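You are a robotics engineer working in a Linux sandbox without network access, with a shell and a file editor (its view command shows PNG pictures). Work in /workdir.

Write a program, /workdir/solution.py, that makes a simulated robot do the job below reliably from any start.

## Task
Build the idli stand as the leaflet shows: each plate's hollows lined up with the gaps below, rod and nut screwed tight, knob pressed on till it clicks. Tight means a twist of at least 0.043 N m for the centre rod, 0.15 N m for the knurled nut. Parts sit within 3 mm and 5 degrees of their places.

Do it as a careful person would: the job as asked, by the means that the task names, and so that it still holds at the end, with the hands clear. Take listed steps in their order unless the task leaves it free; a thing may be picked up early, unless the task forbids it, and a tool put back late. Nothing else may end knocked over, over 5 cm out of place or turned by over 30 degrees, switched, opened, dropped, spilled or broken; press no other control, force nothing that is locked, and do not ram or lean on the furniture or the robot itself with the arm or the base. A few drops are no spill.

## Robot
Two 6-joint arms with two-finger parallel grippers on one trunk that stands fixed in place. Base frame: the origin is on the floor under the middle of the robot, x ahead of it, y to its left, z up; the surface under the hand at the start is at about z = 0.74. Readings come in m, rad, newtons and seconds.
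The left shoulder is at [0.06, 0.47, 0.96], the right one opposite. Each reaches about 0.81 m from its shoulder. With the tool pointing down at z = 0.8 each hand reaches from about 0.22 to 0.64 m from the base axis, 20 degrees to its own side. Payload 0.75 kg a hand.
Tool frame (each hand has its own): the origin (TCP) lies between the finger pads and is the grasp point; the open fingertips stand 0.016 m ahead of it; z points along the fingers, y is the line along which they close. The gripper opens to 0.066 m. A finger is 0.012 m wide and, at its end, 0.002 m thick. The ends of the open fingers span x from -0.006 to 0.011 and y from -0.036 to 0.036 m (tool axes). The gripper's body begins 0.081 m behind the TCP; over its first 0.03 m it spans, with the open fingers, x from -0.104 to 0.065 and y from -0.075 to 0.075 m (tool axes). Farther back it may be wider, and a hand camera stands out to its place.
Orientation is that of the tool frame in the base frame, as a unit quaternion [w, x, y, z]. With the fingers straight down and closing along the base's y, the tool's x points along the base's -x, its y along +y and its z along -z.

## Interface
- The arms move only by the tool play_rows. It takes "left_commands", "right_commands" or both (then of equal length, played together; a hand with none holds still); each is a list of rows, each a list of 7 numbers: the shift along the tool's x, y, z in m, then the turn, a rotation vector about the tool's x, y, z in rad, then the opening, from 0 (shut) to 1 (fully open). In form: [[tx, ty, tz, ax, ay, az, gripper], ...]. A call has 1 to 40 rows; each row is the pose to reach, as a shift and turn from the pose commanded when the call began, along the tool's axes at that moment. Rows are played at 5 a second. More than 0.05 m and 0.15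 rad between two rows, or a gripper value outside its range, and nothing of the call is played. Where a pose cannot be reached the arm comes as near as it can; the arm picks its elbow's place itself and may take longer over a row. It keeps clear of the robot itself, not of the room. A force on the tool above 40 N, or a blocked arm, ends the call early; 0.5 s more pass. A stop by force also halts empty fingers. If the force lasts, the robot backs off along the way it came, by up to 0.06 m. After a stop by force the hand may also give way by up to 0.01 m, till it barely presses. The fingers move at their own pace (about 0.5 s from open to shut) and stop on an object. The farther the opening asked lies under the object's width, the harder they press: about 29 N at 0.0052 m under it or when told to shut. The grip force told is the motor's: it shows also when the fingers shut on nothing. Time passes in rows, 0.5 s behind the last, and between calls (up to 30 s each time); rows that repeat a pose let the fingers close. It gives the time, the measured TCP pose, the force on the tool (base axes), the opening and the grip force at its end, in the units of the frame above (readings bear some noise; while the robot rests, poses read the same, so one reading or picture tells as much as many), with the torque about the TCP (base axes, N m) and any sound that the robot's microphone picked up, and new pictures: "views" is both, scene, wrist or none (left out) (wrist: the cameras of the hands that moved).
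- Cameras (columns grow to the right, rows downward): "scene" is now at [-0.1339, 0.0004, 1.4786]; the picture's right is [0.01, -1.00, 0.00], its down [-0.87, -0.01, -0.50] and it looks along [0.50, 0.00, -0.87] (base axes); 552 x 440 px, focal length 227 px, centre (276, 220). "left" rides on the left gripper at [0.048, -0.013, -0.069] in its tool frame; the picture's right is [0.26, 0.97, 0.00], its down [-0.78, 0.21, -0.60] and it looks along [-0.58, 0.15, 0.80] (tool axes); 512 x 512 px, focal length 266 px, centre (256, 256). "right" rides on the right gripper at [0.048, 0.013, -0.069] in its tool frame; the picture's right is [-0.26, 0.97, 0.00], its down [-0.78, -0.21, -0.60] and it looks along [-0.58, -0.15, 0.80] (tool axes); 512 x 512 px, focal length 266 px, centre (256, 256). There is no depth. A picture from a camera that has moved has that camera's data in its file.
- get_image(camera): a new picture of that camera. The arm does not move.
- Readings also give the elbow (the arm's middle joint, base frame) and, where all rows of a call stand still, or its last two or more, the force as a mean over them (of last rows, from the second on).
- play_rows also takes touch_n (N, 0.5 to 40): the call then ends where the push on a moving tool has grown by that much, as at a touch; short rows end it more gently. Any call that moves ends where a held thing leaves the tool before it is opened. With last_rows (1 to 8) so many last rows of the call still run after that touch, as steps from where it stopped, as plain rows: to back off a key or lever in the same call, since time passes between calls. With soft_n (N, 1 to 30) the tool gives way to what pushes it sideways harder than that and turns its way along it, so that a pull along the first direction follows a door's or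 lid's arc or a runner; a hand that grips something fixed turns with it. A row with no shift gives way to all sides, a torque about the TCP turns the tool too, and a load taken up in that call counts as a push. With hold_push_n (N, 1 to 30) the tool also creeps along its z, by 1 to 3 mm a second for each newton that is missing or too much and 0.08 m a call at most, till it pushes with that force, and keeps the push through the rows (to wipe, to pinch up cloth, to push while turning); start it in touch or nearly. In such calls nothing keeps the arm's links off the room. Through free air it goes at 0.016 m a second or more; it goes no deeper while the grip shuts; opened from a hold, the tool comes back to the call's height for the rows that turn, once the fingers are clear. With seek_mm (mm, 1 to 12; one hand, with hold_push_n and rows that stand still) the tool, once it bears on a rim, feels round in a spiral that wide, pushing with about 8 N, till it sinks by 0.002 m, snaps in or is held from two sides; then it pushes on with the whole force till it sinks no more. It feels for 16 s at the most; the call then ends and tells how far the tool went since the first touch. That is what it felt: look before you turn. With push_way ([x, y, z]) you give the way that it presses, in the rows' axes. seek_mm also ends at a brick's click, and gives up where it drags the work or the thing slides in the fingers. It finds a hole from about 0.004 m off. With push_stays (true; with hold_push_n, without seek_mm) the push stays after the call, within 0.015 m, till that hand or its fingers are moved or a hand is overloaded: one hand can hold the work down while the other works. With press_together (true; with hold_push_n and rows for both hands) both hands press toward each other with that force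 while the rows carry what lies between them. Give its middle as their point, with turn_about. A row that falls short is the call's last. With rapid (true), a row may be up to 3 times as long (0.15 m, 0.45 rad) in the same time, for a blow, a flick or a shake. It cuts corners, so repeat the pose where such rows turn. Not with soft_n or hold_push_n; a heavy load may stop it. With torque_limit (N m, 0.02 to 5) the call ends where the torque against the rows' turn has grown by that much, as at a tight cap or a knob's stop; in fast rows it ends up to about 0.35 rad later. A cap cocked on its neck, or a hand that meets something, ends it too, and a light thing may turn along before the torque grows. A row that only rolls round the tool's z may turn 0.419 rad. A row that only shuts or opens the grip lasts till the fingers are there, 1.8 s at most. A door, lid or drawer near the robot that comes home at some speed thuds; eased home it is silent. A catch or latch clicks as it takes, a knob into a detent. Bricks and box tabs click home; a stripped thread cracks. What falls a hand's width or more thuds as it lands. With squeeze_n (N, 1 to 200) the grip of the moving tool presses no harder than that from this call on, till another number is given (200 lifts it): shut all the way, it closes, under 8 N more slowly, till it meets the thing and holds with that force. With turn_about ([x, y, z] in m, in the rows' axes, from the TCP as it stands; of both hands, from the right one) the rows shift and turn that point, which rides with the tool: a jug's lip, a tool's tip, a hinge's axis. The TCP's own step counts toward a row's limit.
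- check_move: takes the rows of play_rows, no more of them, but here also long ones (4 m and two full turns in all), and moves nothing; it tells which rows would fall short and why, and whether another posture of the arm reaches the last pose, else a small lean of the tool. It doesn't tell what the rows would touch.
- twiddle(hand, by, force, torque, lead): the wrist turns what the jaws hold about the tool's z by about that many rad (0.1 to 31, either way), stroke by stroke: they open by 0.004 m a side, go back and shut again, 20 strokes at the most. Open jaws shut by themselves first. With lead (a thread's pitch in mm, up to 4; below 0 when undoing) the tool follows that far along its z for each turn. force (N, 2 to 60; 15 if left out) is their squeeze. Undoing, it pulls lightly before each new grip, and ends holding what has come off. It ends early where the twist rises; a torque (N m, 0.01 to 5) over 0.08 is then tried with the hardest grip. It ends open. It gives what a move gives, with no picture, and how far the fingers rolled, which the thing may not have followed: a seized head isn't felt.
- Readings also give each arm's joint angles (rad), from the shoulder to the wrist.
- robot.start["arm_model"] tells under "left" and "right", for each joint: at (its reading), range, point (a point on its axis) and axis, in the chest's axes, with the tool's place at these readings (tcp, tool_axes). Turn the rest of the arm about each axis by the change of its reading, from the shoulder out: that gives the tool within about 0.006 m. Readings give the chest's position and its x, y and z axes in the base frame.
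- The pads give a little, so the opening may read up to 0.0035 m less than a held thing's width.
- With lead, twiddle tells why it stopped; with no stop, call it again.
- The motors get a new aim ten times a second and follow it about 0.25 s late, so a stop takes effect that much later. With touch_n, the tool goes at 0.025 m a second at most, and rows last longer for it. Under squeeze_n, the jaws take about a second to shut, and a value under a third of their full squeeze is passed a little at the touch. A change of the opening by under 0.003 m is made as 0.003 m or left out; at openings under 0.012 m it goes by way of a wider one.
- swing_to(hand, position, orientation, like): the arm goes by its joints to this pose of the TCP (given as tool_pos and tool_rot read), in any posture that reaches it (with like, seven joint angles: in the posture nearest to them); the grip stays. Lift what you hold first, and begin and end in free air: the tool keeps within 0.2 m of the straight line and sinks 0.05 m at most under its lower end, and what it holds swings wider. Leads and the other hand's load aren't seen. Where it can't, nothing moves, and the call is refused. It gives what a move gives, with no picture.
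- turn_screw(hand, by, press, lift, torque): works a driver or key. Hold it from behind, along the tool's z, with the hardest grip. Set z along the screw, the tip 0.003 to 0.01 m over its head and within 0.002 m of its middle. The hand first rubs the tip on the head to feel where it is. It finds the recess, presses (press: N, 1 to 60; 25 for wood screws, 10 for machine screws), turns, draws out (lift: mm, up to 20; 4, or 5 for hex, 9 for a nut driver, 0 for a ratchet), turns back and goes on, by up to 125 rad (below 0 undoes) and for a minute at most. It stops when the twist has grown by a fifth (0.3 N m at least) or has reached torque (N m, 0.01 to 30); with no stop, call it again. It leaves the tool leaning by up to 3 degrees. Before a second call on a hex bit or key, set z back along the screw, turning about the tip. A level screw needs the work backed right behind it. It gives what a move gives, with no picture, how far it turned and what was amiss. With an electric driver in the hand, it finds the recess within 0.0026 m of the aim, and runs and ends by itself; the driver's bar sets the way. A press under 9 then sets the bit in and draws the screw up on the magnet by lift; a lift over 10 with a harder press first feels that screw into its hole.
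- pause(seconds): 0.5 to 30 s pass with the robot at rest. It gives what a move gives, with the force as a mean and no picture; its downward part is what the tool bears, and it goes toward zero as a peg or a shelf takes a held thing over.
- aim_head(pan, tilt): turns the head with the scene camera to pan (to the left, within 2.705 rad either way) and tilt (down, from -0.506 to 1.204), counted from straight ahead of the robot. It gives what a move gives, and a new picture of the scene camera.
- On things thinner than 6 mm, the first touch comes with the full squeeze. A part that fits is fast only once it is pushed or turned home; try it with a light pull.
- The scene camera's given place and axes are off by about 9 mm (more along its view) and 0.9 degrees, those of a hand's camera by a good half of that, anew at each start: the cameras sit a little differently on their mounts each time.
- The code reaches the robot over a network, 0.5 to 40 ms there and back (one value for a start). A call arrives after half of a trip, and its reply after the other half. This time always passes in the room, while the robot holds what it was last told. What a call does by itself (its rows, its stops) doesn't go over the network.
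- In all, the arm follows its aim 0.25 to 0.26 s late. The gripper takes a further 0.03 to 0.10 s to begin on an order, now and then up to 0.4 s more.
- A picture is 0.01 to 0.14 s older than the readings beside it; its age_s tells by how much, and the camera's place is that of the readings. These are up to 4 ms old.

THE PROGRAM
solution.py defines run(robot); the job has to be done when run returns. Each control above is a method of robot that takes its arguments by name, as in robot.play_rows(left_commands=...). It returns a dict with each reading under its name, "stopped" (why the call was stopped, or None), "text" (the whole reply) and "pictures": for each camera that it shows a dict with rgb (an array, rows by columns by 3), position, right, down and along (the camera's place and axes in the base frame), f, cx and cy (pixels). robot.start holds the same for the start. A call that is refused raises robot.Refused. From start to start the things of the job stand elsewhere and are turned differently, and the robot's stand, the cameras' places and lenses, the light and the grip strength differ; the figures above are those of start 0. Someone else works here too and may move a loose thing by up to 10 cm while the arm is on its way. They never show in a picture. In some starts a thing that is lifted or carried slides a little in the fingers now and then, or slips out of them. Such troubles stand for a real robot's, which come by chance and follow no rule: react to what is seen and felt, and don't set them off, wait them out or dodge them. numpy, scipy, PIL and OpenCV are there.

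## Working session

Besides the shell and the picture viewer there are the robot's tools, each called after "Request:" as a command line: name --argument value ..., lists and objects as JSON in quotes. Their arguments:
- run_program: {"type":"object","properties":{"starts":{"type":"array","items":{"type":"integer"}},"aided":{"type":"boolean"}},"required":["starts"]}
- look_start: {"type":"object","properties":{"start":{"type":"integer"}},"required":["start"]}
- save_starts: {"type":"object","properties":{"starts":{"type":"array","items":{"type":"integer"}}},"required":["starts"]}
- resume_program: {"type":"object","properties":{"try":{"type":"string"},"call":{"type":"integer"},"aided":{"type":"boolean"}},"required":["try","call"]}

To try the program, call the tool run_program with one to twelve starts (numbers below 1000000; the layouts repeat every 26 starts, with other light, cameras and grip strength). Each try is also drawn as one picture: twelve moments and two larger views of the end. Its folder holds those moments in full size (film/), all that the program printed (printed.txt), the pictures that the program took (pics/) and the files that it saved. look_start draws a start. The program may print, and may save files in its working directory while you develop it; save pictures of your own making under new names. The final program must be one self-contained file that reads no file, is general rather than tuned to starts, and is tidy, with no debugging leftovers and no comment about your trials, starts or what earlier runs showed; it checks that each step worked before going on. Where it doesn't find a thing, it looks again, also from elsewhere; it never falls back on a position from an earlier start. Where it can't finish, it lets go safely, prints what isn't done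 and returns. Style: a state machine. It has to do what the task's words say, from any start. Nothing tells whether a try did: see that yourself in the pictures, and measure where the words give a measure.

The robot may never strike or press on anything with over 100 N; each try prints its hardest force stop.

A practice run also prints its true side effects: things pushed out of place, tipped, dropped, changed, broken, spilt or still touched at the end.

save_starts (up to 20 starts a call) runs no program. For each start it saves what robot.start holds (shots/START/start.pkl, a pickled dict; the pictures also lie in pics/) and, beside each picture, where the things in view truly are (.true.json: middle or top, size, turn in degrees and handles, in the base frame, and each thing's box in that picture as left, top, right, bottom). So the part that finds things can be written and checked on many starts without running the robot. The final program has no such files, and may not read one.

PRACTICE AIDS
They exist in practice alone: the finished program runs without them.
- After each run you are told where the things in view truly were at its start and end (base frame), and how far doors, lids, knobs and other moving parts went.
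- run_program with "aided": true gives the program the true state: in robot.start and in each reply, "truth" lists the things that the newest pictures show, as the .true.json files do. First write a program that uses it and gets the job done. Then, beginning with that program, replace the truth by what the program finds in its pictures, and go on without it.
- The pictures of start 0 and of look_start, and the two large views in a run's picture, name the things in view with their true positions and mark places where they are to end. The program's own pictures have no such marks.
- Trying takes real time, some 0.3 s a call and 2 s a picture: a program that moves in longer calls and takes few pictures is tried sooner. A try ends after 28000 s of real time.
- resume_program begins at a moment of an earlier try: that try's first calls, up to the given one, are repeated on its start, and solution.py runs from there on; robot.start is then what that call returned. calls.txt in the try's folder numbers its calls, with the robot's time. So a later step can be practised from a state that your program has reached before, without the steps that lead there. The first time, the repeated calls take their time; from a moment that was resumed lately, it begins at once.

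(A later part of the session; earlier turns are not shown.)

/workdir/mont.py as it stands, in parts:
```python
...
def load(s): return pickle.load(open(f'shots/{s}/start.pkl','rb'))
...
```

View /workdir/view/a.png

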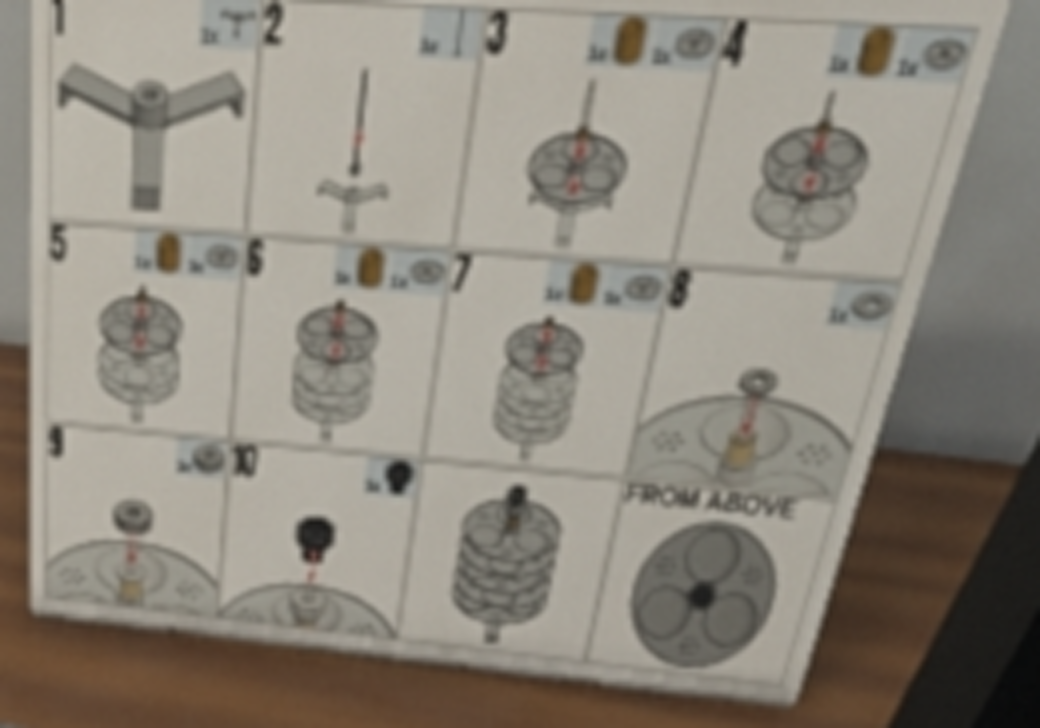

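View /workdir/view/b.png

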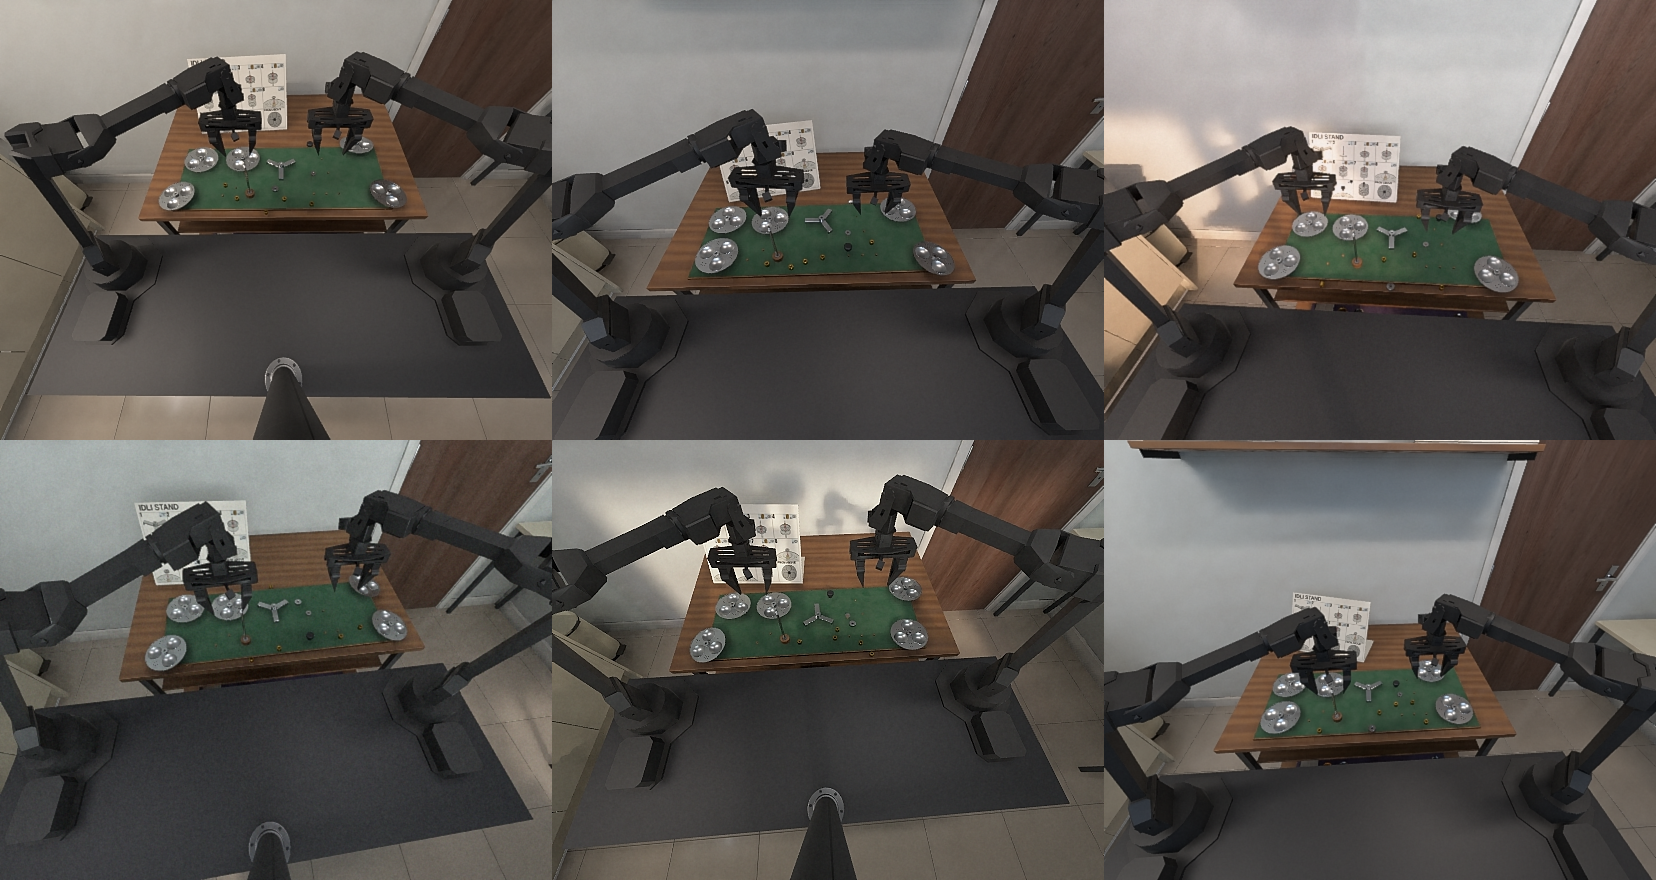

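```bash
cd /workdir; mkdir -p dev; cat > dev/base0.py <<'E'
import numpy as np, cv2, pickle, time
from scipy.spatial.transform import Rotation as Rot
np.set_printoptions(precision=4,suppress=True,linewidth=160)
def q2R(q): return Rot.from_quat([q[1],q[2],q[3],q[0]]).as_matrix()
def R2q(R):
    q=Rot.from_matrix(R).as_quat(); return [float(q[3]),float(q[0]),float(q[1]),float(q[2])]
def Rz(a): return Rot.from_rotvec([0,0,a]).as_matrix()
def Ry(a): return Rot.from_rotvec([0,a,0]).as_matrix()
def Rx(a): return Rot.from_rotvec([a,0,0]).as_matrix()
DOWN=np.diag([-1.,1,-1])
def toolR(yaw,tilt=0,roll=0): return Rz(yaw)@Ry(-tilt)@DOWN@Rz(roll)
SH={'left':np.array([.06,.47,.96]),'right':np.array([.06,-.47,.96])}
def azim(h,p): return np.arctan2(p[1]-SH[h][1],p[0]-SH[h][0])
LOG=[]
def log(tag,r):
    LOG.append((tag,r)); return r
def dump():
    pickle.dump(LOG,open('log.pkl','wb'))
E
cat dev/base0.py > solution.py; cat >> solution.py <<'E'
def run(robot):
    print([m for m in dir(robot) if not m.startswith('_')])
    print(robot.start.keys())
    def sw(h,p,R):
        try:
            r=robot.swing_to(hand=h,position=list(map(float,p)),orientation=R2q(R))
            print('->',np.array(p),R2q(R)); print(r['text']); log('sw',r)
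        except robot.Refused as e: print('refused',e)
    def pic(c):
        r=robot.get_image(camera=c); log('pic',r); return r
    # leaflet
    sw('left',[0.58,0.16,0.98],toolR(-0.0,0.6))
    r=pic('left'); print(r['text'],r.keys())
    sw('left',[0.66,0.16,0.95],toolR(0.0,0.9))
    pic('left')
    sw('left',[0.70,0.2,0.93],toolR(0.0,1.0))
    pic('left')
    sw('left',[0.50,0.33,0.86],toolR(0.0,0.0))
    pic('left')
    sw('left',[0.47,0.33,0.82],toolR(0.0,0.4))
    pic('left')
    sw('left',[0.30,0.33,1.0],toolR(0.0,0.0))
    sw('right',[0.46,-0.05,0.85],toolR(0.8,0.4))
    pic('right')
    sw('right',[0.38,-0.05,0.83],toolR(0.8,0.0))
    pic('right')
    sw('right',[0.33,0.0,0.85],toolR(0.9,0.7))
    pic('right')
    sw('right',[0.33,0.03,0.95],toolR(0.9,0.7))
    pic('right')
    r=robot.play_rows(right_commands=[[0,0,-0.01,0,0,0,0.5]]*3,views='both'); print(r['text']); print({k:v for k,v in r.items() if k not in('pictures','text')})
    print(robot.check_move(right_commands=[[0,0,0.5,0,0,0,0.5]]))
    dump()
E
```

```text
(no output)
```

Request:
run_program --starts '[0]' --aided true

```text
start 0: the program ran to its end; ended at 17 s after 21 calls; force stops 0; side effects: none; picture: runs/004_start0/film.png
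truly, at the start (base frame, m): three-legged stand foot middle [0.522, 0.0, 0.766], turned -90.0 degrees; idli plate middle [0.581, 0.35, 0.764], turned -80.0 degrees; spacer sleeve middle [0.439, 0.229, 0.759], turned 120.0 degrees; idli plate middle [0.387, 0.417, 0.762], turned -154.0 degrees; spacer sleeve middle [0.371, 0.175, 0.759], turned -36.0 degrees; idli plate middle [0.582, 0.167, 0.764], turned -172.0 degrees; spacer sleeve middle [0.343, -0.117, 0.759], turned -90.0 degrees; idli plate middle [0.667, -0.344, 0.762], turned -83.0 degrees; spacer sleeve middle [0.315, 0.06, 0.747], turned 15.0 degrees; idli plate middle [0.39, -0.419, 0.762], turned -24.0 degrees; spacer sleeve middle [0.367, -0.012, 0.759], turned -143.0 degrees; wide washer middle [0.495, -0.135, 0.763], turned -90.0 degrees; centre rod middle [0.395, 0.125, 0.845], turned -90.0 degrees; knurled nut middle [0.418, 0.025, 0.758], turned -167.0 degrees; black lifting knob middle [0.675, -0.134, 0.753], turned -150.0 degrees; green work board middle [0.495, 0.0, 0.755], turned -90.0 degrees
truly, at the end (base frame, m): three-legged stand foot middle [0.522, 0.0, 0.766], turned -90.0 degrees; idli plate middle [0.581, 0.35, 0.764], turned -80.0 degrees; spacer sleeve middle [0.439, 0.229, 0.759], turned 120.0 degrees; idli plate middle [0.387, 0.417, 0.762], turned -154.0 degrees; spacer sleeve middle [0.371, 0.175, 0.759], turned -36.0 degrees; idli plate middle [0.582, 0.167, 0.764], turned -172.0 degrees; idli plate middle [0.667, -0.344, 0.762], turned -83.0 degrees; idli plate middle [0.39, -0.419, 0.762], turned -24.0 degrees; spacer sleeve middle [0.367, -0.012, 0.759], turned -143.0 degrees; centre rod middle [0.395, 0.125, 0.845], turned -90.0 degrees; knurled nut middle [0.418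, 0.025, 0.758], turned -167.0 degrees; green work board middle [0.495, 0.0, 0.755], turned -90.0 degrees
0.019, 0.019, 0.185], 'yaw': -90.0, 'tilt': 0, 'foot_top_z': [0.752, 0.938]}, {'name': 'knurled nut', 'centre': [0.418, 0.025, 0.758], 'size': [0.028, 0.028, 0.012], 'yaw': -167.0, 'tilt': 0, 'foot_top_z': [0.752, 0.764]}, {'name': 'green work board', 'centre': [0.495, 0.0, 0.755], 'size': [0.86, 0.34, 0.03], 'yaw': -90.0, 'tilt': 0, 'foot_top_z': [0.74, 0.77]}]}
{'stopped': None, 'text': 'right hand would fall short: row 1 (row 1: joint 2 at its end (1 is at the shoulder); short by 0.254 m and 0.0 rad; no clear posture reaches the last pose from here)', 'right hand would fall short': 'row 1 (row 1: joint 2 at its end (1 is at the shoulder); short by 0.254 m and 0.0 rad; no clear posture reaches the last pose from here)', 'truth': [{'name': 'three-legged stand foot', 'centre': [0.522, 0.0, 0.766], 'size': [0.128, 0.111, 0.028], 'yaw': -90.0, 'tilt': 0, 'foot_top_z': [0.752, 0.78]}, {'name': 'idli plate', 'centre': [0.581, 0.35, 0.764], 'size': [0.146, 0.146, 0.024], 'yaw': -80.0, 'tilt': 0, 'foot_top_z': [0.752, 0.776]}, {'name': 'spacer sleeve', 'centre': [0.439, 0.229, 0.759], 'size': [0.016, 0.015, 0.015], 'yaw': 120.0, 'tilt': 0, 'foot_top_z': [0.752, 0.767]}, {'name': 'idli plate', 'centre': [0.387, 0.417, 0.762], 'size': [0.146, 0.146, 0.024], 'yaw': -154.0, 'tilt': 9, 'foot_top_z': [0.735, 0.79]}, {'name': 'spacer sleeve', 'centre': [0.371, 0.175, 0.759], 'size': [0.016, 0.015, 0.015], 'yaw': -36.0, 'tilt': 0, 'foot_top_z': [0.752, 0.767]}, {'name': 'idli plate', 'centre': [0.582, 0.167, 0.764], 'size': [0.146, 0.146, 0.024], 'yaw': -172.0, 'tilt': 0, 'foot_top_z': [0.752, 0.776]}, {'name': 'idli plate', 'centre': [0.667, -0.344, 0.762], 'size': [0.146, 0.146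, 0.024], 'yaw': -83.0, 'tilt': 11, 'foot_top_z': [0.736, 0.788]}, {'name': 'idli plate', 'centre': [0.39, -0.419, 0.762], 'size': [0.146, 0.146, 0.024], 'yaw': -24.0, 'tilt': 10, 'foot_top_z': [0.732, 0.792]}, {'name': 'spacer sleeve', 'centre': [0.367, -0.012, 0.759], 'size': [0.016, 0.015, 0.015], 'yaw': -143.0, 'tilt': 0, 'foot_top_z': [0.752, 0.767]}, {'name': 'centre rod', 'centre': [0.395, 0.125, 0.845], 'size': [0.019, 0.019, 0.185], 'yaw': -90.0, 'tilt': 0, 'foot_top_z': [0.752, 0.938]}, {'name': 'knurled nut', 'centre': [0.418, 0.025, 0.758], 'size': [0.028, 0.028, 0.012], 'yaw': -167.0, 'tilt': 0, 'foot_top_z': [0.752, 0.764]}, {'name': 'green work board', 'centre': [0.495, 0.0, 0.755], 'size': [0.86, 0.34, 0.03], 'yaw': -90.0, 'tilt': 0, 'foot_top_z': [0.74, 0.77]}], 'pictures': {}}
```

```bash
cd /workdir; ls -R runs/004_start0 | head -60; cut -c1-400 runs/004_start0/printed.txt | head -120; cat runs/004_start0/calls.txt | cut -c1-200
```

```text
runs/004_start0:
calls.txt
film
film.png
log.pkl
pics
printed.txt
solution.py

runs/004_start0/film:
00_0s.png
01_0s.png
02_6s.png
03_6s.png
04_6s.png
05_11s.png
06_11s.png
07_16s.png
08_16s.png
09_16s.png
10_17s.png
11_17s.png

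runs/004_start0/pics:
000_left.json
000_left.png
000_right.json
000_right.png
000_scene.json
000_scene.png
002_left.json
002_left.png
004_left.json
004_left.png
006_left.json
006_left.png
009_left.json
009_left.png
011_left.json
011_left.png
015_right.json
015_right.png
017_right.json
017_right.png
019_right.json
019_right.png
021_right.json
021_right.png
022_right.json
022_right.png
022_scene.json
022_scene.png
['Refused', 'start']
dict_keys(['stopped', 'text', 'clock', 'left_tool_pos', 'left_tool_rot', 'left_wrist_force', 'left_ft_torque', 'left_finger_gap', 'left_finger_force', 'left_joint angles', 'left_elbow', 'right_tool_pos', 'right_tool_rot', 'right_wrist_force', 'right_ft_torque', 'right_finger_gap', 'right_finger_force', 'right_joint angles', 'right_elbow', 'chest position', 'chest axes', 'head pan, tilt', 'truth', 
-> [0.58 0.16 0.98] [0.29552020666133955, 0.0, 0.955336489125606, 0.0]
clock: 1.5
left_tool_pos: [0.5763, 0.1628, 0.9695]
left_tool_rot: [0.282, 0.0, 0.959, 0.006]
left_wrist_force: [-8.7, 7.0, -0.7]
left_ft_torque: [-0.01, 0.22, 0.1]
left_finger_gap: 0.066
left_finger_force: 0.2
left_joint angles: [0.649, 0.583, 0.0, 1.122, -0.41, 1.009, 0.794]
left_elbow: [0.231, 0.3398, 1.1779]
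right_tool_pos: [0.3263, -0.1338, 1.0519]
right_tool_rot: [-0.005, -0.004, 1.0, -0.005]
right_wrist_force: [-0.2, -0.1, -0.9]
right_ft_torque: [0.03, -0.15, -0.07]
right_finger_gap: 0.066
right_finger_force: 0.1
right_joint angles: [0.899, 0.251, 0.0, 1.267, 0.003, 1.639, 0.894]
right_elbow: [0.142, -0.3662, 1.236]
chest position: [-0.0001, 0.0, 0.9601]
chest axes: [[1.0, 0.0, 0.0], [0.0, 1.0, 0.0], [0.0, 0.0, 1.0]]
head pan, tilt: [0.007, 1.045]
taken dict_keys(['stopped', 'text', 'taken', 'truth', 'pictures'])
-> [0.66 0.16 0.95] [0.43496553411123023, 0.0, 0.9004471023526769, 0.0]
clock: 2.7
left_tool_pos: [0.6562, 0.1626, 0.9367]
left_tool_rot: [0.42, 0.002, 0.907, 0.007]
left_wrist_force: [-9.0, 7.7, 0.5]
left_ft_torque: [0.06, 0.2, 0.19]
left_finger_gap: 0.066
left_finger_force: 0.1
left_joint angles: [0.609, 0.759, 0.0, 1.049, -0.745, 0.717, 1.025]
left_elbow: [0.2651, 0.327, 1.137]
right_tool_pos: [0.3263, -0.1339, 1.052]
right_tool_rot: [-0.005, -0.004, 1.0, -0.005]
right_wrist_force: [0.5, -0.2, -0.6]
right_ft_torque: [0.05, -0.1, -0.03]
right_finger_gap: 0.066
right_finger_force: 0.0
right_joint angles: [0.899, 0.251, 0.0, 1.267, 0.003, 1.639, 0.894]
right_elbow: [0.142, -0.3662, 1.236]
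chest position: [-0.0001, 0.0, 0.9601]
chest axes: [[1.0, 0.0, 0.0], [0.0, 1.0, 0.0], [0.0, 0.0, 1.0]]
head pan, tilt: [0.007, 1.045]
-> [0.7  0.2  0.93] [0.47942553860420295, 0.0, 0.8775825618903726, 0.0]
clock: 3.7
left_tool_pos: [0.7002, 0.2052, 0.9229]
left_tool_rot: [0.473, -0.004, 0.881, 0.004]
left_wrist_force: [1.3, -1.6, 3.4]
left_ft_torque: [0.04, 0.13, 0.16]
left_finger_gap: 0.066
left_finger_force: 0.1
left_joint angles: [0.513, 0.808, 0.0, 1.072, -0.937, 0.546, 1.166]
left_elbow: [0.2849, 0.343, 1.1241]
right_tool_pos: [0.3263, -0.1339, 1.052]
right_tool_rot: [-0.005, -0.003, 1.0, -0.005]
right_wrist_force: [-0.3, -0.7, -1.0]
right_ft_torque: [0.07, -0.15, -0.06]
right_finger_gap: 0.066
right_finger_force: 0.0
right_joint angles: [0.899, 0.251, 0.0, 1.267, 0.003, 1.639, 0.894]
right_elbow: [0.142, -0.3662, 1.236]
chest position: [-0.0001, 0.0, 0.9601]
chest axes: [[1.0, 0.0, 0.0], [0.0, 1.0, 0.0], [0.0, 0.0, 1.0]]
head pan, tilt: [0.007, 1.045]
-> [0.5  0.33 0.86] [0.0, 0.0, 1.0, 0.0]
clock: 5.6
left_tool_pos: [0.4978, 0.3304, 0.8446]
left_tool_rot: [-0.01, 0.003, 1.0, 0.005]
left_wrist_force: [10.9, -3.1, -4.9]
left_ft_torque: [-0.01, -0.25, -0.04]
left_finger_gap: 0.066
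left_finger_force: 0.0
left_joint angles: [0.311, 0.525, 0.0, 1.552, -0.003, 1.089, 0.307]
left_elbow: [0.252, 0.408, 1.19]
right_tool_pos: [0.3263, -0.1339, 1.052]
right_tool_rot: [-0.005, -0.003, 1.0, -0.005]
right_wrist_force: [-0.6, -0.4, 0.0]
right_ft_torque: [0.06, -0.18, -0.01]
right_finger_gap: 0.066
right_finger_force: 0.1
right_joint angles: [0.899, 0.251, 0.0, 1.267, 0.003, 1.639, 0.894]
right_elbow: [0.142, -0.3662, 1.236]
chest position: [-0.0001, 0.0, 0.9601]
chest axes: [[1.0, 0.0, 0.0], [0.0, 1.0, 0.0], [0.0, 0.0, 1.0]]
head pan, tilt: [0.007, 1.045]
-> [0.47 0.33 0.82] [0.19866933079506122, 0.0, 0.9800665778412416, 0.0]
clock: 7.2
left_tool_pos: [0.4663, 0.3332, 0.8078]
left_tool_rot: [0.182, 0.001, 0.983, 0.008]
left_wrist_force: [9.2, -3.6, -4.0]
left_ft_torque: [0.06, 0.18, 0.1]
left_finger_gap: 0.066
left_finger_force: 0.1
left_joint angles: [0.396, 0.368, 0.0, 2.047, -0.382, 0.419, 0.721]
left_elbow: [0.2109, 0.407, 1.219]
right_tool_pos: [0.3262, -0.1339, 1.052]
right_tool_rot: [-0.005, -0.003, 1.0, -0.005]
right_wrist_force: [0.1, -0.8, -0.6]
right_ft_torque: [0.05, -0.09, -0.04]
right_finger_gap: 0.066
right_finger_force: 0.1
right_joint angles: [0.899, 0.251, 0.0, 1.267, 0.003, 1.639, 0.892]
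right_elbow: [0.142, -0.3662, 1.236]
chest position: [-0.0001, 0.0, 0.9601]
chest axes: [[1.0, 0.0, 0.0], [0.0, 1.0, 0.0], [0.0, 0.0, 1.0]]
head pan, tilt: [0.007, 1.045]
-> [0.3  0.33 1.  ] [0.0, 0.0, 1.0, 0.0]
clock: 9.0
left_tool_pos: [0.2995, 0.3322, 0.9914]
left_tool_rot: [-0.009, -0.003, 1.0, 0.008]
left_wrist_force: [3.2, -1.1, -4.4]
left_ft_torque: [-0.05, -0.27, -0.01]
left_finger_gap: 0.066
left_finger_force: 0.1
left_joint angles: [0.525, -0.227, 0.0, 2.049, -0.003, 1.344, 0.531]
left_elbow: [0.0521, 0.4748, 1.2659]
right_tool_pos: [0.3262, -0.1339, 1.0521]
right_tool_rot: [-0.006, -0.003, 1.0, -0.005]
1 1.5 s swing_to
2 1.6 s get_image
3 2.7 s swing_to
4 2.8 s get_image
5 3.7 s swing_to
6 3.8 s get_image
7 5.6 s swing_to
8 5.7 s get_image
9 7.2 s swing_to
10 7.2 s get_image
11 9.0 s swing_to
12 10.8 s swing_to
13 10.8 s get_image
14 12.1 s swing_to
15 12.2 s get_image
16 14.1 s swing_to
17 14.1 s get_image
18 15.3 s swing_to
19 15.3 s get_image
20 16.5 s play_rows
21 16.6 s check_move
```

View /workdir/runs/004_start0/film.png

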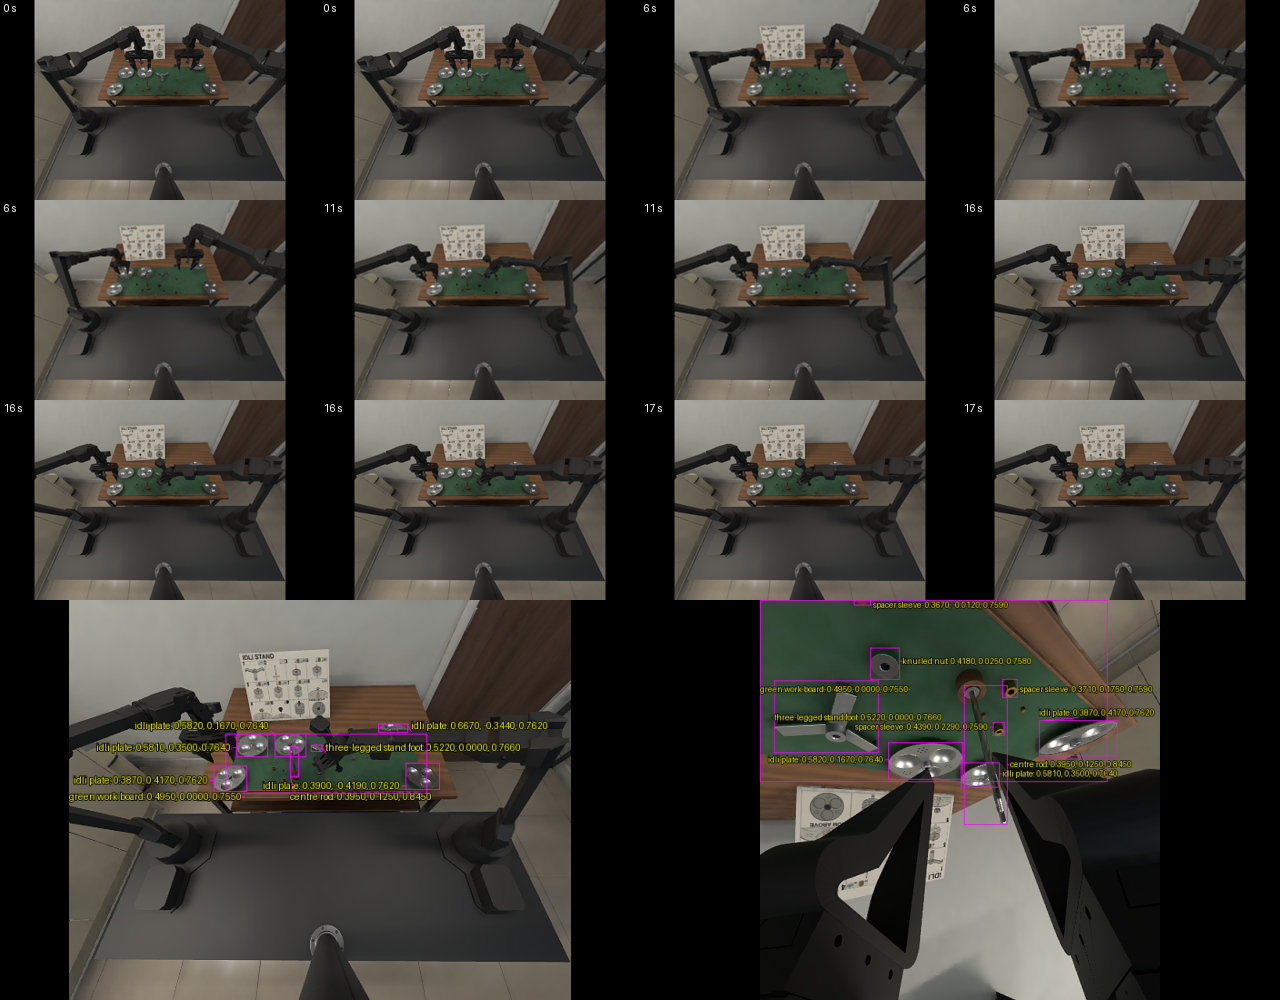

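```bash
cd /workdir; cat > m.py <<'E'
#!/usr/bin/env python3
# usage: m.py out scale cols file[:x0,y0,x1,y1][:r] ...
import sys,cv2,numpy as np
out,scale,cols=sys.argv[1],float(sys.argv[2]),int(sys.argv[3])
ims=[]
for a in sys.argv[4:]:
    p=a.split(':'); im=cv2.imread(p[0]); 
    for q in p[1:]:
        if q=='r': im=im[::-1,::-1]
        elif q=='g': im=(255*(im/255.)**0.6).astype(np.uint8)
        else:
            x0,y0,x1,y1=map(int,q.split(',')); im=im[y0:y1,x0:x1]
    im=cv2.resize(np.ascontiguousarray(im),None,fx=scale,fy=scale,interpolation=cv2.INTER_CUBIC if scale>1 else cv2.INTER_AREA)
    cv2.putText(im,p[0].split('/')[-1][:-4],(3,12),0,0.45,(0,255,255),1)
    ims.append(im)
H=max(i.shape[0] for i in ims);W=max(i.shape[1] for i in ims)
rows=(len(ims)+cols-1)//cols
M=np.zeros((rows*H,cols*W,3),np.uint8)
for k,i in enumerate(ims): M[k//cols*H:k//cols*H+i.shape[0],k%cols*W:k%cols*W+i.shape[1]]=i
cv2.imwrite('/workdir/view/'+out+'.png',M)
E
chmod +x m.py; P=runs/004_start0/pics; ./m.py a 1 3 $P/002_left.png:r $P/004_left.png:r $P/006_left.png:r $P/009_left.png:r $P/011_left.png:r $P/015_right.png:r $P/017_right.png:r $P/019_right.png:r $P/021_right.png:r; tail -30 runs/004_start0/printed.txt | cut -c1-900
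```

```text
right_joint angles: [1.126, 0.407, 0.0, 1.607, -0.305, 0.508, 0.438]
right_elbow: [0.135, -0.314, 1.212]
chest position: [-0.0001, 0.0, 0.9601]
chest axes: [[1.0, 0.0, 0.0], [0.0, 1.0, 0.0], [0.0, 0.0, 1.0]]
head pan, tilt: [0.007, 1.045]
clock: 16.5
left_tool_pos: [0.2995, 0.3319, 0.9928]
left_tool_rot: [-0.008, -0.003, 1.0, 0.006]
left_wrist_force: [2.1, -1.3, -2.6]
left_mean force: [2.7, -1.05, -2.51]
left_ft_torque: [-0.03, -0.22, -0.01]
left_finger_gap: 0.066
left_finger_force: 0.1
left_joint angles: [0.525, -0.229, 0.0, 2.047, -0.002, 1.346, 0.531]
left_elbow: [0.0511, 0.475, 1.266]
right_tool_pos: [0.3267, 0.0241, 0.9376]
right_tool_rot: [0.295, -0.41, 0.852, 0.138]
right_wrist_force: [3.8, 8.5, -2.8]
right_mean force: [4.07, 8.16, -3.32]
right_ft_torque: [0.22, -0.12, 0.06]
right_finger_gap: 0.033
right_finger_force: 0.0
right_joint angles: [1.127, 0.382, 0.0, 1.604, -0.297, 0.525, 0.438]
right_elbow: [0.132, -0.3191, 1.2161]
right joints allow a turn about the tool's z of: [2.618, -3.491]
chest position: [-0.0001, 0.0, 0.9601]
chest axes: [[1.0, 0.0, 0.0], [0.0, 1.0, 0.0], [0.0, 0.0, 1.0]]
head pan, tilt: [0.007, 1.045]
{'stopped': None, 'clock': 16.5, 'left_tool_pos': [0.2995, 0.3319, 0.9928], 'left_tool_rot': [-0.008, -0.003, 1.0, 0.006], 'left_wrist_force': [2.1, -1.3, -2.6], 'left_mean force': [2.7, -1.05, -2.51], 'left_ft_torque': [-0.03, -0.22, -0.01], 'left_finger_gap': 0.066, 'left_finger_force': 0.1, 'left_joint angles': [0.525, -0.229, 0.0, 2.047, -0.002, 1.346, 0.531], 'left_elbow': [0.0511, 0.475, 1.266], 'right_tool_pos': [0.3267, 0.0241, 0.9376], 'right_tool_rot': [0.295, -0.41, 0.852, 0.138], 'right_wrist_force': [3.8, 8.5, -2.8], 'right_mean force': [4.07, 8.16, -3.32], 'right_ft_torque': [0.22, -0.12, 0.06], 'right_finger_gap': 0.033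, 'right_finger_force': 0.0, 'right_joint angles': [1.127, 0.382, 0.0, 1.604, -0.297, 0.525, 0.438], 'right_elbow': [0.132, -0.3191, 1.2161], "right joints allow a turn about the tool's z of": [2.618, -3.491], 'chest position': [-0.0001, 0.0, 0.9601], 'chest
{'stopped': None, 'text': 'right hand would fall short: row 1 (row 1: joint 2 at its end (1 is at the shoulder); short by 0.254 m and 0.0 rad; no clear posture reaches the last pose from here)', 'right hand would fall short': 'row 1 (row 1: joint 2 at its end (1 is at the shoulder); short by 0.254 m and 0.0 rad; no clear posture reaches the last pose from here)', 'truth': [{'name': 'three-legged stand foot', 'centre': [0.522, 0.0, 0.766], 'size': [0.128, 0.111, 0.028], 'yaw': -90.0, 'tilt': 0, 'foot_top_z': [0.752, 0.78]}, {'name': 'idli plate', 'centre': [0.581, 0.35, 0.764], 'size': [0.146, 0.146, 0.024], 'yaw': -80.0, 'tilt': 0, 'foot_top_z': [0.752, 0.776]}, {'name': 'spacer sleeve', 'centre': [0.439, 0.229, 0.759], 'size': [0.016, 0.015, 0.015], 'yaw': 120.0, 'tilt': 0, 'foot_top_z': [0.752, 0.767]}, {'name': 'idli plate', 'centre': [0.387, 0.417, 0.762], 'size': [0.146, 0.146, 0.02
```

View /workdir/view/a.png

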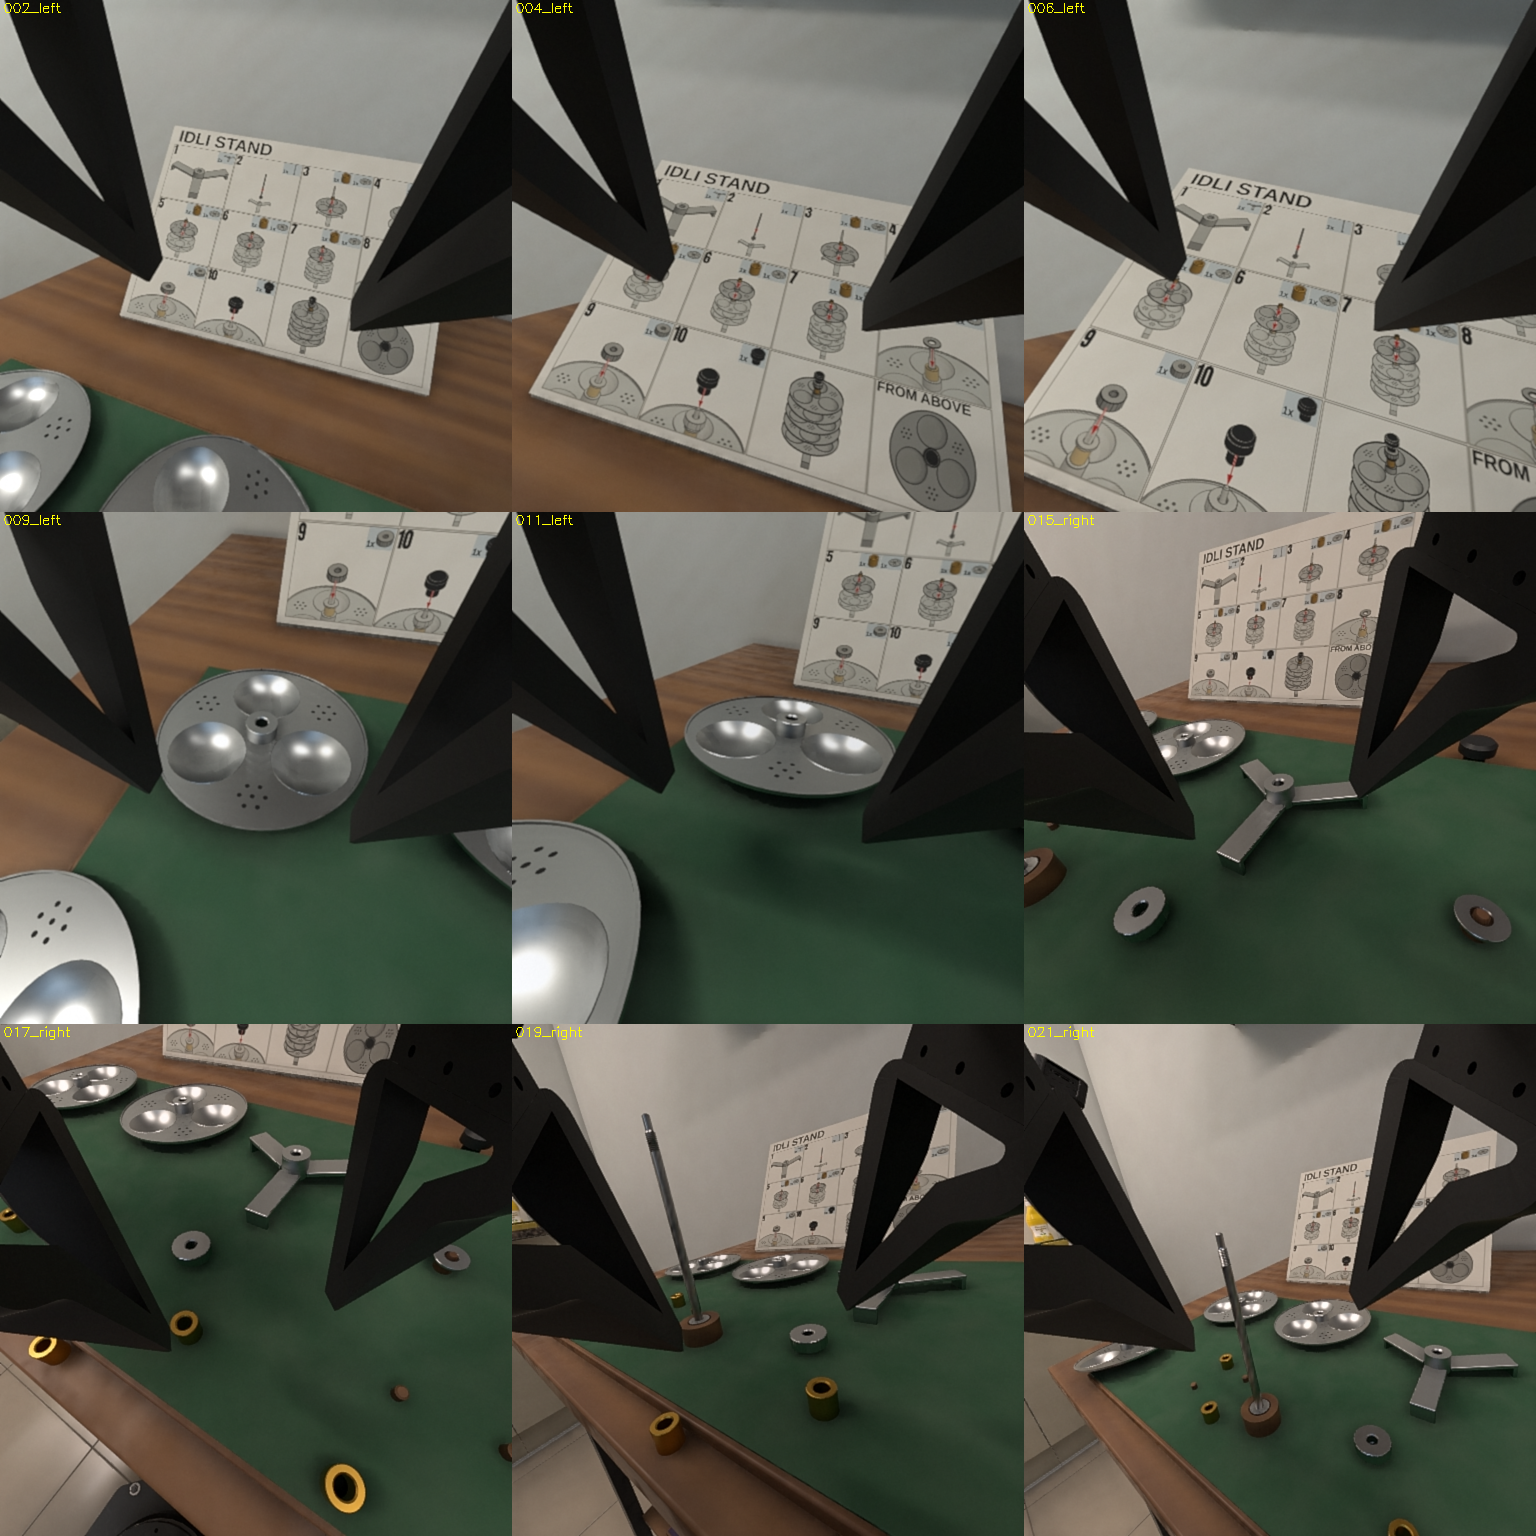

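```bash
cd /workdir; cat >> dev/base0.py <<'E'
SIGN={'left':np.array([-1,1,1,-1,1,-1.]),'right':np.ones(6)}
UP=np.array([0.05955,0,0.3]); FORE=0.3; HAND=0.1997
QLO=np.array([-3.054,-1.815,0.035,-3.054,-1.833,-3.054]); QHI=np.array([3.054,1.2217,3.107,3.054,2.199,3.054])
def joints(r,h): return np.delete(np.array(r[h+'_joint angles']),2)
def chain(h,q):
    q=q*SIGN[h]; P=[];A=[]
    p=SH[h].copy(); R=Rz(q[0]); P.append(p);A.append(np.array([0,0,1.]))
    P.append(p);A.append(R[:,1]); R=R@Ry(q[1]); p=p+R@UP
    P.append(p);A.append(R[:,1]); R=R@Ry(q[2]); p=p+R[:,2]*FORE
    P.append(p);A.append(R[:,2]); R=R@Rz(q[3])
    P.append(p);A.append(R[:,1]); R=R@Ry(q[4])
    P.append(p);A.append(R[:,2]); R=R@Rz(q[5]); p=p+R[:,2]*HAND
    return p,R,np.array(P),np.array(A)*SIGN[h][:,None]
def fk(h,q): return chain(h,q)[:2]
def jac(h,q):
    p,R,P,A=chain(h,q); return np.vstack([np.cross(A,p-P).T,A.T])
def ik(h,p,R,near=None):
    w=np.array(p)-R[:,2]*HAND-SH[h]; a=np.arctan2(w[1],w[0]); r=np.hypot(w[0],w[1]); d=np.linalg.norm(w)
    L=np.linalg.norm(UP); c=(d*d-L*L-FORE**2)/(2*L*FORE)
    if abs(c)>1: return None
    e=np.arccos(c); s=np.arctan2(r,w[2])-np.arctan2(FORE*np.sin(e),L+FORE*np.cos(e)); o=np.arctan2(UP[0],UP[2])
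    q2=s-o; q3=e+o
    M=(Rz(a)@Ry(q2+q3)).T@R
    b=np.arccos(np.clip(M[2,2],-1,1)); f=np.arctan2(M[1,2],M[0,2]); g=np.arctan2(M[2,1],-M[2,0])
    wrap=lambda x:(x+np.pi)%(2*np.pi)-np.pi
    S=[np.array([a,q2,q3,f,b,g])*SIGN[h],np.array([a,q2,q3,wrap(f+np.pi),-b,wrap(g+np.pi)])*SIGN[h]]
    S=[q for q in S if (q>=QLO).all() and (q<=QHI).all()]
    if not S: return None
    if near is None: return min(S,key=lambda q:abs(q[3]))
    return min(S,key=lambda q:np.abs(q-near).sum())
def rv(R): return Rot.from_matrix(R).as_rotvec()
def ex(v): return Rot.from_rotvec(v).as_matrix()
def qfine(r,h):
    q=joints(r,h); q0=q.copy(); pm=np.array(r[h+'_tool_pos']); Rm=q2R(r[h+'_tool_rot'])
    p,R=fk(h,q); J=jac(h,q)
    A=np.vstack([np.eye(6)/0.0006,J[:3]/0.00007,J[3:]/0.0008]); b=np.r_[np.zeros(6),(pm-p)/0.00007,rv(Rm@R.T)/0.0008]
    return q+np.linalg.lstsq(A,b,rcond=None)[0]
class Arm:
    def __init__(s,robot,h): s.r=robot; s.h=h; s.p=np.array(robot.start[h+'_tool_pos']); s.R=q2R(robot.start[h+'_tool_rot']); s.g=1.; s.last=robot.start
    def note(s,tag,r):
        s.last=r; LOG.append(dict(tag=tag,h=s.h,p=s.p.copy(),R=s.R.copy(),g=s.g,r=r)); return r
    def swing(s,p,R,like=None):
        kw={}
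        if like is None: like=ik(s.h,p,R)
        if like is not None: kw['like']=[float(x) for x in np.insert(like,2,0)]
        try: r=s.r.swing_to(hand=s.h,position=[float(x) for x in p],orientation=R2q(R),**kw)
        except s.r.Refused as e: print('refused',p,e); return None
        s.p=np.array(p,float); s.R=R; return s.note('swing',r)
    def go(s,p=None,R=None,g=None,n=None,hold=0,tag='go',**kw):
        p=s.p if p is None else np.array(p,float); R=s.R if R is None else R; s.g=s.g if g is None else g
        d=s.R.T@(p-s.p); w=rv(s.R.T@R)
        n=n or max(1,int(np.ceil(max(np.linalg.norm(d)/0.03,np.linalg.norm(w)/0.14))))
        rows=[[*map(float,d*k/n),*map(float,w*k/n),float(s.g)] for k in list(range(1,n+1))+[n]*hold]
        r=s.r.play_rows(**{s.h+'_commands':rows},**kw); s.p=p; s.R=R
        if r['stopped']: print('stopped:',r['stopped'])
        return s.note(tag,r)
    def pic(s,cam=None):
        r=s.r.get_image(camera=cam or s.h); r={**s.last,**r}; LOG.append(dict(tag='pic',h=s.h,p=s.p.copy(),R=s.R.copy(),g=s.g,r=r)); return r
E
cat > t.py <<'E'
exec(open('dev/base0.py').read())
L=pickle.load(open('runs/004_start0/log.pkl','rb'))
for t,r in L:
    if t!='sw': continue
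    for h in SH:
        q=joints(r,h); p,R=fk(h,q); print(h,(p-r[h+'_tool_pos'])*1000,rv(R.T@q2R(r[h+'_tool_rot'])),ik(h,r[h+'_tool_pos'],q2R(r[h+'_tool_rot']))-q)
E
python3 t.py
cat dev/base0.py > solution.py; cat >> solution.py <<'E'
def run(robot):
    L=Arm(robot,'left'); R=Arm(robot,'right')
    rng=np.random.default_rng(0)
    # gripper shape
    L.swing([0.40,0.12,1.08],toolR(-np.pi/2,0.0))
    R.swing([0.42,-0.12,1.10],toolR(np.pi/2,1.1)); R.pic()
    L.swing([0.40,0.12,1.08],toolR(0,0.0)); R.pic()
    L.go(g=0.25,hold=3); R.pic()
    L.swing([0.40,0.12,1.08],toolR(np.pi/2,0.0)); R.pic()
    L.swing([0.40,0.12,1.08],toolR(-np.pi/4,0.0)); R.pic()
    L.swing([0.40,0.12,1.08],toolR(-np.pi*0.75,0.0)); R.pic()
    L.swing([0.40,0.12,1.15],toolR(0,0.0)); R.pic()
    L.swing([0.35,0.35,1.1],toolR(0,0.0))
    # joint hysteresis
    for p,Rr in (([0.42,-0.15,0.95],toolR(0.7,0.9)),([0.42,-0.12,0.95],toolR(0.7,0.))):
        R.swing(p,Rr); q0=ik('right',p,Rr)
        for j in range(6):
            for d in (0.01,0.02,0.03,0.04,0.05,0.04,0.03,0.02,0.01,0,-0.01,-0.02,-0.03,-0.02,0):
                q=q0.copy(); q[j]+=d; R.go(*fk('right',q),tag='j%d'%j)
        R.note('pause',robot.pause(seconds=2))
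    dump()
E
```

```text
left [-0.0715  0.134   0.1808] [ 0.0009  0.0005 -0.0001] [-0.0003  0.0005 -0.0004  0.0013 -0.0005 -0.0008]
right [ 0.0527 -0.2816  0.0649] [-0.0001 -0.002  -0.0028] [ 0.0012 -0.0003  0.0007 -0.0014 -0.0017 -0.0017]
left [0.0679 0.0136 0.3442] [0.0002 0.0002 0.001 ] [ 0.      0.0001  0.0009 -0.0004 -0.0008 -0.0003]
right [ 0.0527 -0.1816 -0.0351] [-0.0001 -0.002  -0.0028] [ 0.001  -0.0006  0.0007 -0.0014 -0.0015 -0.0019]
left [-0.0351  0.0967 -0.3879] [ 0.0001 -0.0006 -0.0013] [ 0.0001 -0.0003 -0.0004 -0.0002  0.0002  0.0012]
right [ 0.0527 -0.1816 -0.0351] [-0.0002 -0.002  -0.0008] [ 0.001  -0.0006  0.0007 -0.0014 -0.0015  0.0001]
left [-0.2777 -0.4754  0.052 ] [-0.0001 -0.0025  0.0006] [-0.0008 -0.0009  0.0018 -0.0009 -0.0032 -0.0009]
right [ 0.0527 -0.1816 -0.0351] [-0.0002 -0.002  -0.0008] [ 0.001  -0.0006  0.0007 -0.0014 -0.0015  0.0001]
left [-0.0852 -0.2051  0.0221] [-0.0007  0.      0.0012] [-0.0003  0.0002 -0.0002 -0.001   0.0005 -0.0006]
right [ 0.1527 -0.1816 -0.0351] [-0.0002 -0.002   0.0012] [ 0.0012 -0.0008  0.001  -0.0014 -0.0016  0.0023]
left [-0.1908 -0.1381  0.0952] [-0.0012 -0.0016 -0.0007] [ 0.0005 -0.0001  0.0004 -0.0019 -0.0011  0.0017]
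right [ 0.1527 -0.1816 -0.1351] [-0.0002  0.      0.0012] [ 0.0005  0.0001 -0.0006  0.0001  0.0004  0.0017]
left [-0.2457 -0.0063  0.3475] [-0.0002  0.0001 -0.0007] [-0.0004  0.0011  0.0001 -0.0001 -0.001   0.0004]
right [ 0.4786 -0.2778 -0.2865] [-0.0006 -0.0021  0.0005] [ 0.0008 -0.0019  0.003   0.0003 -0.0033  0.001 ]
left [-0.0181  0.0201  0.5291] [-0.0002  0.0001 -0.0007] [ 0.0001  0.0007  0.0012 -0.0001 -0.0017  0.0008]
right [-0.3114  0.3394  0.6376] [-0.0003 -0.002   0.0005] [-0.0009 -0.0008  0.0038  0.     -0.005  -0.0004]
left [-0.0181  0.1201  0.2291] [-0.0002  0.0001 -0.0007] [ 0.0004  0.0006  0.0002 -0.0001 -0.0006  0.0011]
right [-0.1057 -0.0548  0.3542] [-0.0007  0.0001  0.0026] [-0.0005  0.001  -0.0003  0.0018 -0.0012  0.0006]
left [-0.0181  0.2201  0.1291] [-0.0002  0.0001 -0.0007] [ 0.0007  0.0007 -0.0002 -0.0001 -0.0003  0.0014]
right [-0.4048  0.2777 -0.1588] [ 0.0005 -0.0003  0.003 ] [-0.0008 -0.0005  0.0003 -0.0002 -0.0001  0.0025]
```

Request:
run_program --starts '[0]'

```text
start 0: the program ran to its end; ended at 165 s after 200 calls; force stops 0; side effects: none; picture: runs/005_start0/film.png
truly, at the start (base frame, m): three-legged stand foot middle [0.522, 0.0, 0.766], turned -90.0 degrees; idli plate middle [0.581, 0.35, 0.764], turned -80.0 degrees; spacer sleeve middle [0.439, 0.229, 0.759], turned 120.0 degrees; idli plate middle [0.387, 0.417, 0.762], turned -154.0 degrees; spacer sleeve middle [0.371, 0.175, 0.759], turned -36.0 degrees; idli plate middle [0.582, 0.167, 0.764], turned -172.0 degrees; spacer sleeve middle [0.343, -0.117, 0.759], turned -90.0 degrees; idli plate middle [0.667, -0.344, 0.762], turned -83.0 degrees; spacer sleeve middle [0.315, 0.06, 0.747], turned 15.0 degrees; idli plate middle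 [0.39, -0.419, 0.762], turned -24.0 degrees; spacer sleeve middle [0.367, -0.012, 0.759], turned -143.0 degrees; wide washer middle [0.495, -0.135, 0.763], turned -90.0 degrees; centre rod middle [0.395, 0.125, 0.845], turned -90.0 degrees; knurled nut middle [0.418, 0.025, 0.758], turned -167.0 degrees; black lifting knob middle [0.675, -0.134, 0.753], turned -150.0 degrees; green work board middle [0.495, 0.0, 0.755], turned -90.0 degrees
truly, at the end (base frame, m): three-legged stand foot middle [0.522, 0.0, 0.766], turned -90.0 degrees; idli plate middle [0.581, 0.35, 0.764], turned -80.0 degrees; spacer sleeve middle [0.439, 0.229, 0.759], turned 120.0 degrees; idli plate middle [0.387, 0.417, 0.762], turned -154.0 degrees; spacer sleeve middle [0.371, 0.175, 0.759], turned -36.0 degrees; idli plate middle [0.582, 0.167, 0.764], turned -172.0 degrees; spacer sleeve middle [0.343, -0.117, 0.759], turned -90.0 degrees; idli plate middle [0.667, -0.344, 0.762], turned -83.0 degrees; spacer sleeve middle [0.315, 0.06, 0.747], turned 15.0 degrees; idli plate middle [0.39, -0.419, 0.762], turned -24.0 degrees; spacer sleeve middle [0.367, -0.012, 0.759], turned -143.0 degrees; wide washer middle [0.495, -0.135, 0.763], turned -90.0 degrees; centre rod middle [0.395, 0.125, 0.845], turned -90.0 degrees; knurled nut middle [0.418, 0.025, 0.758], turned -167.0 degrees; green work board middle [0.495, 0.0, 0.755], turned -90.0 degrees
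refused [0.4, 0.12, 1.15] it found no way there; nothing moved
refused [0.42, -0.12, 0.95] it found no way there; nothing moved
```

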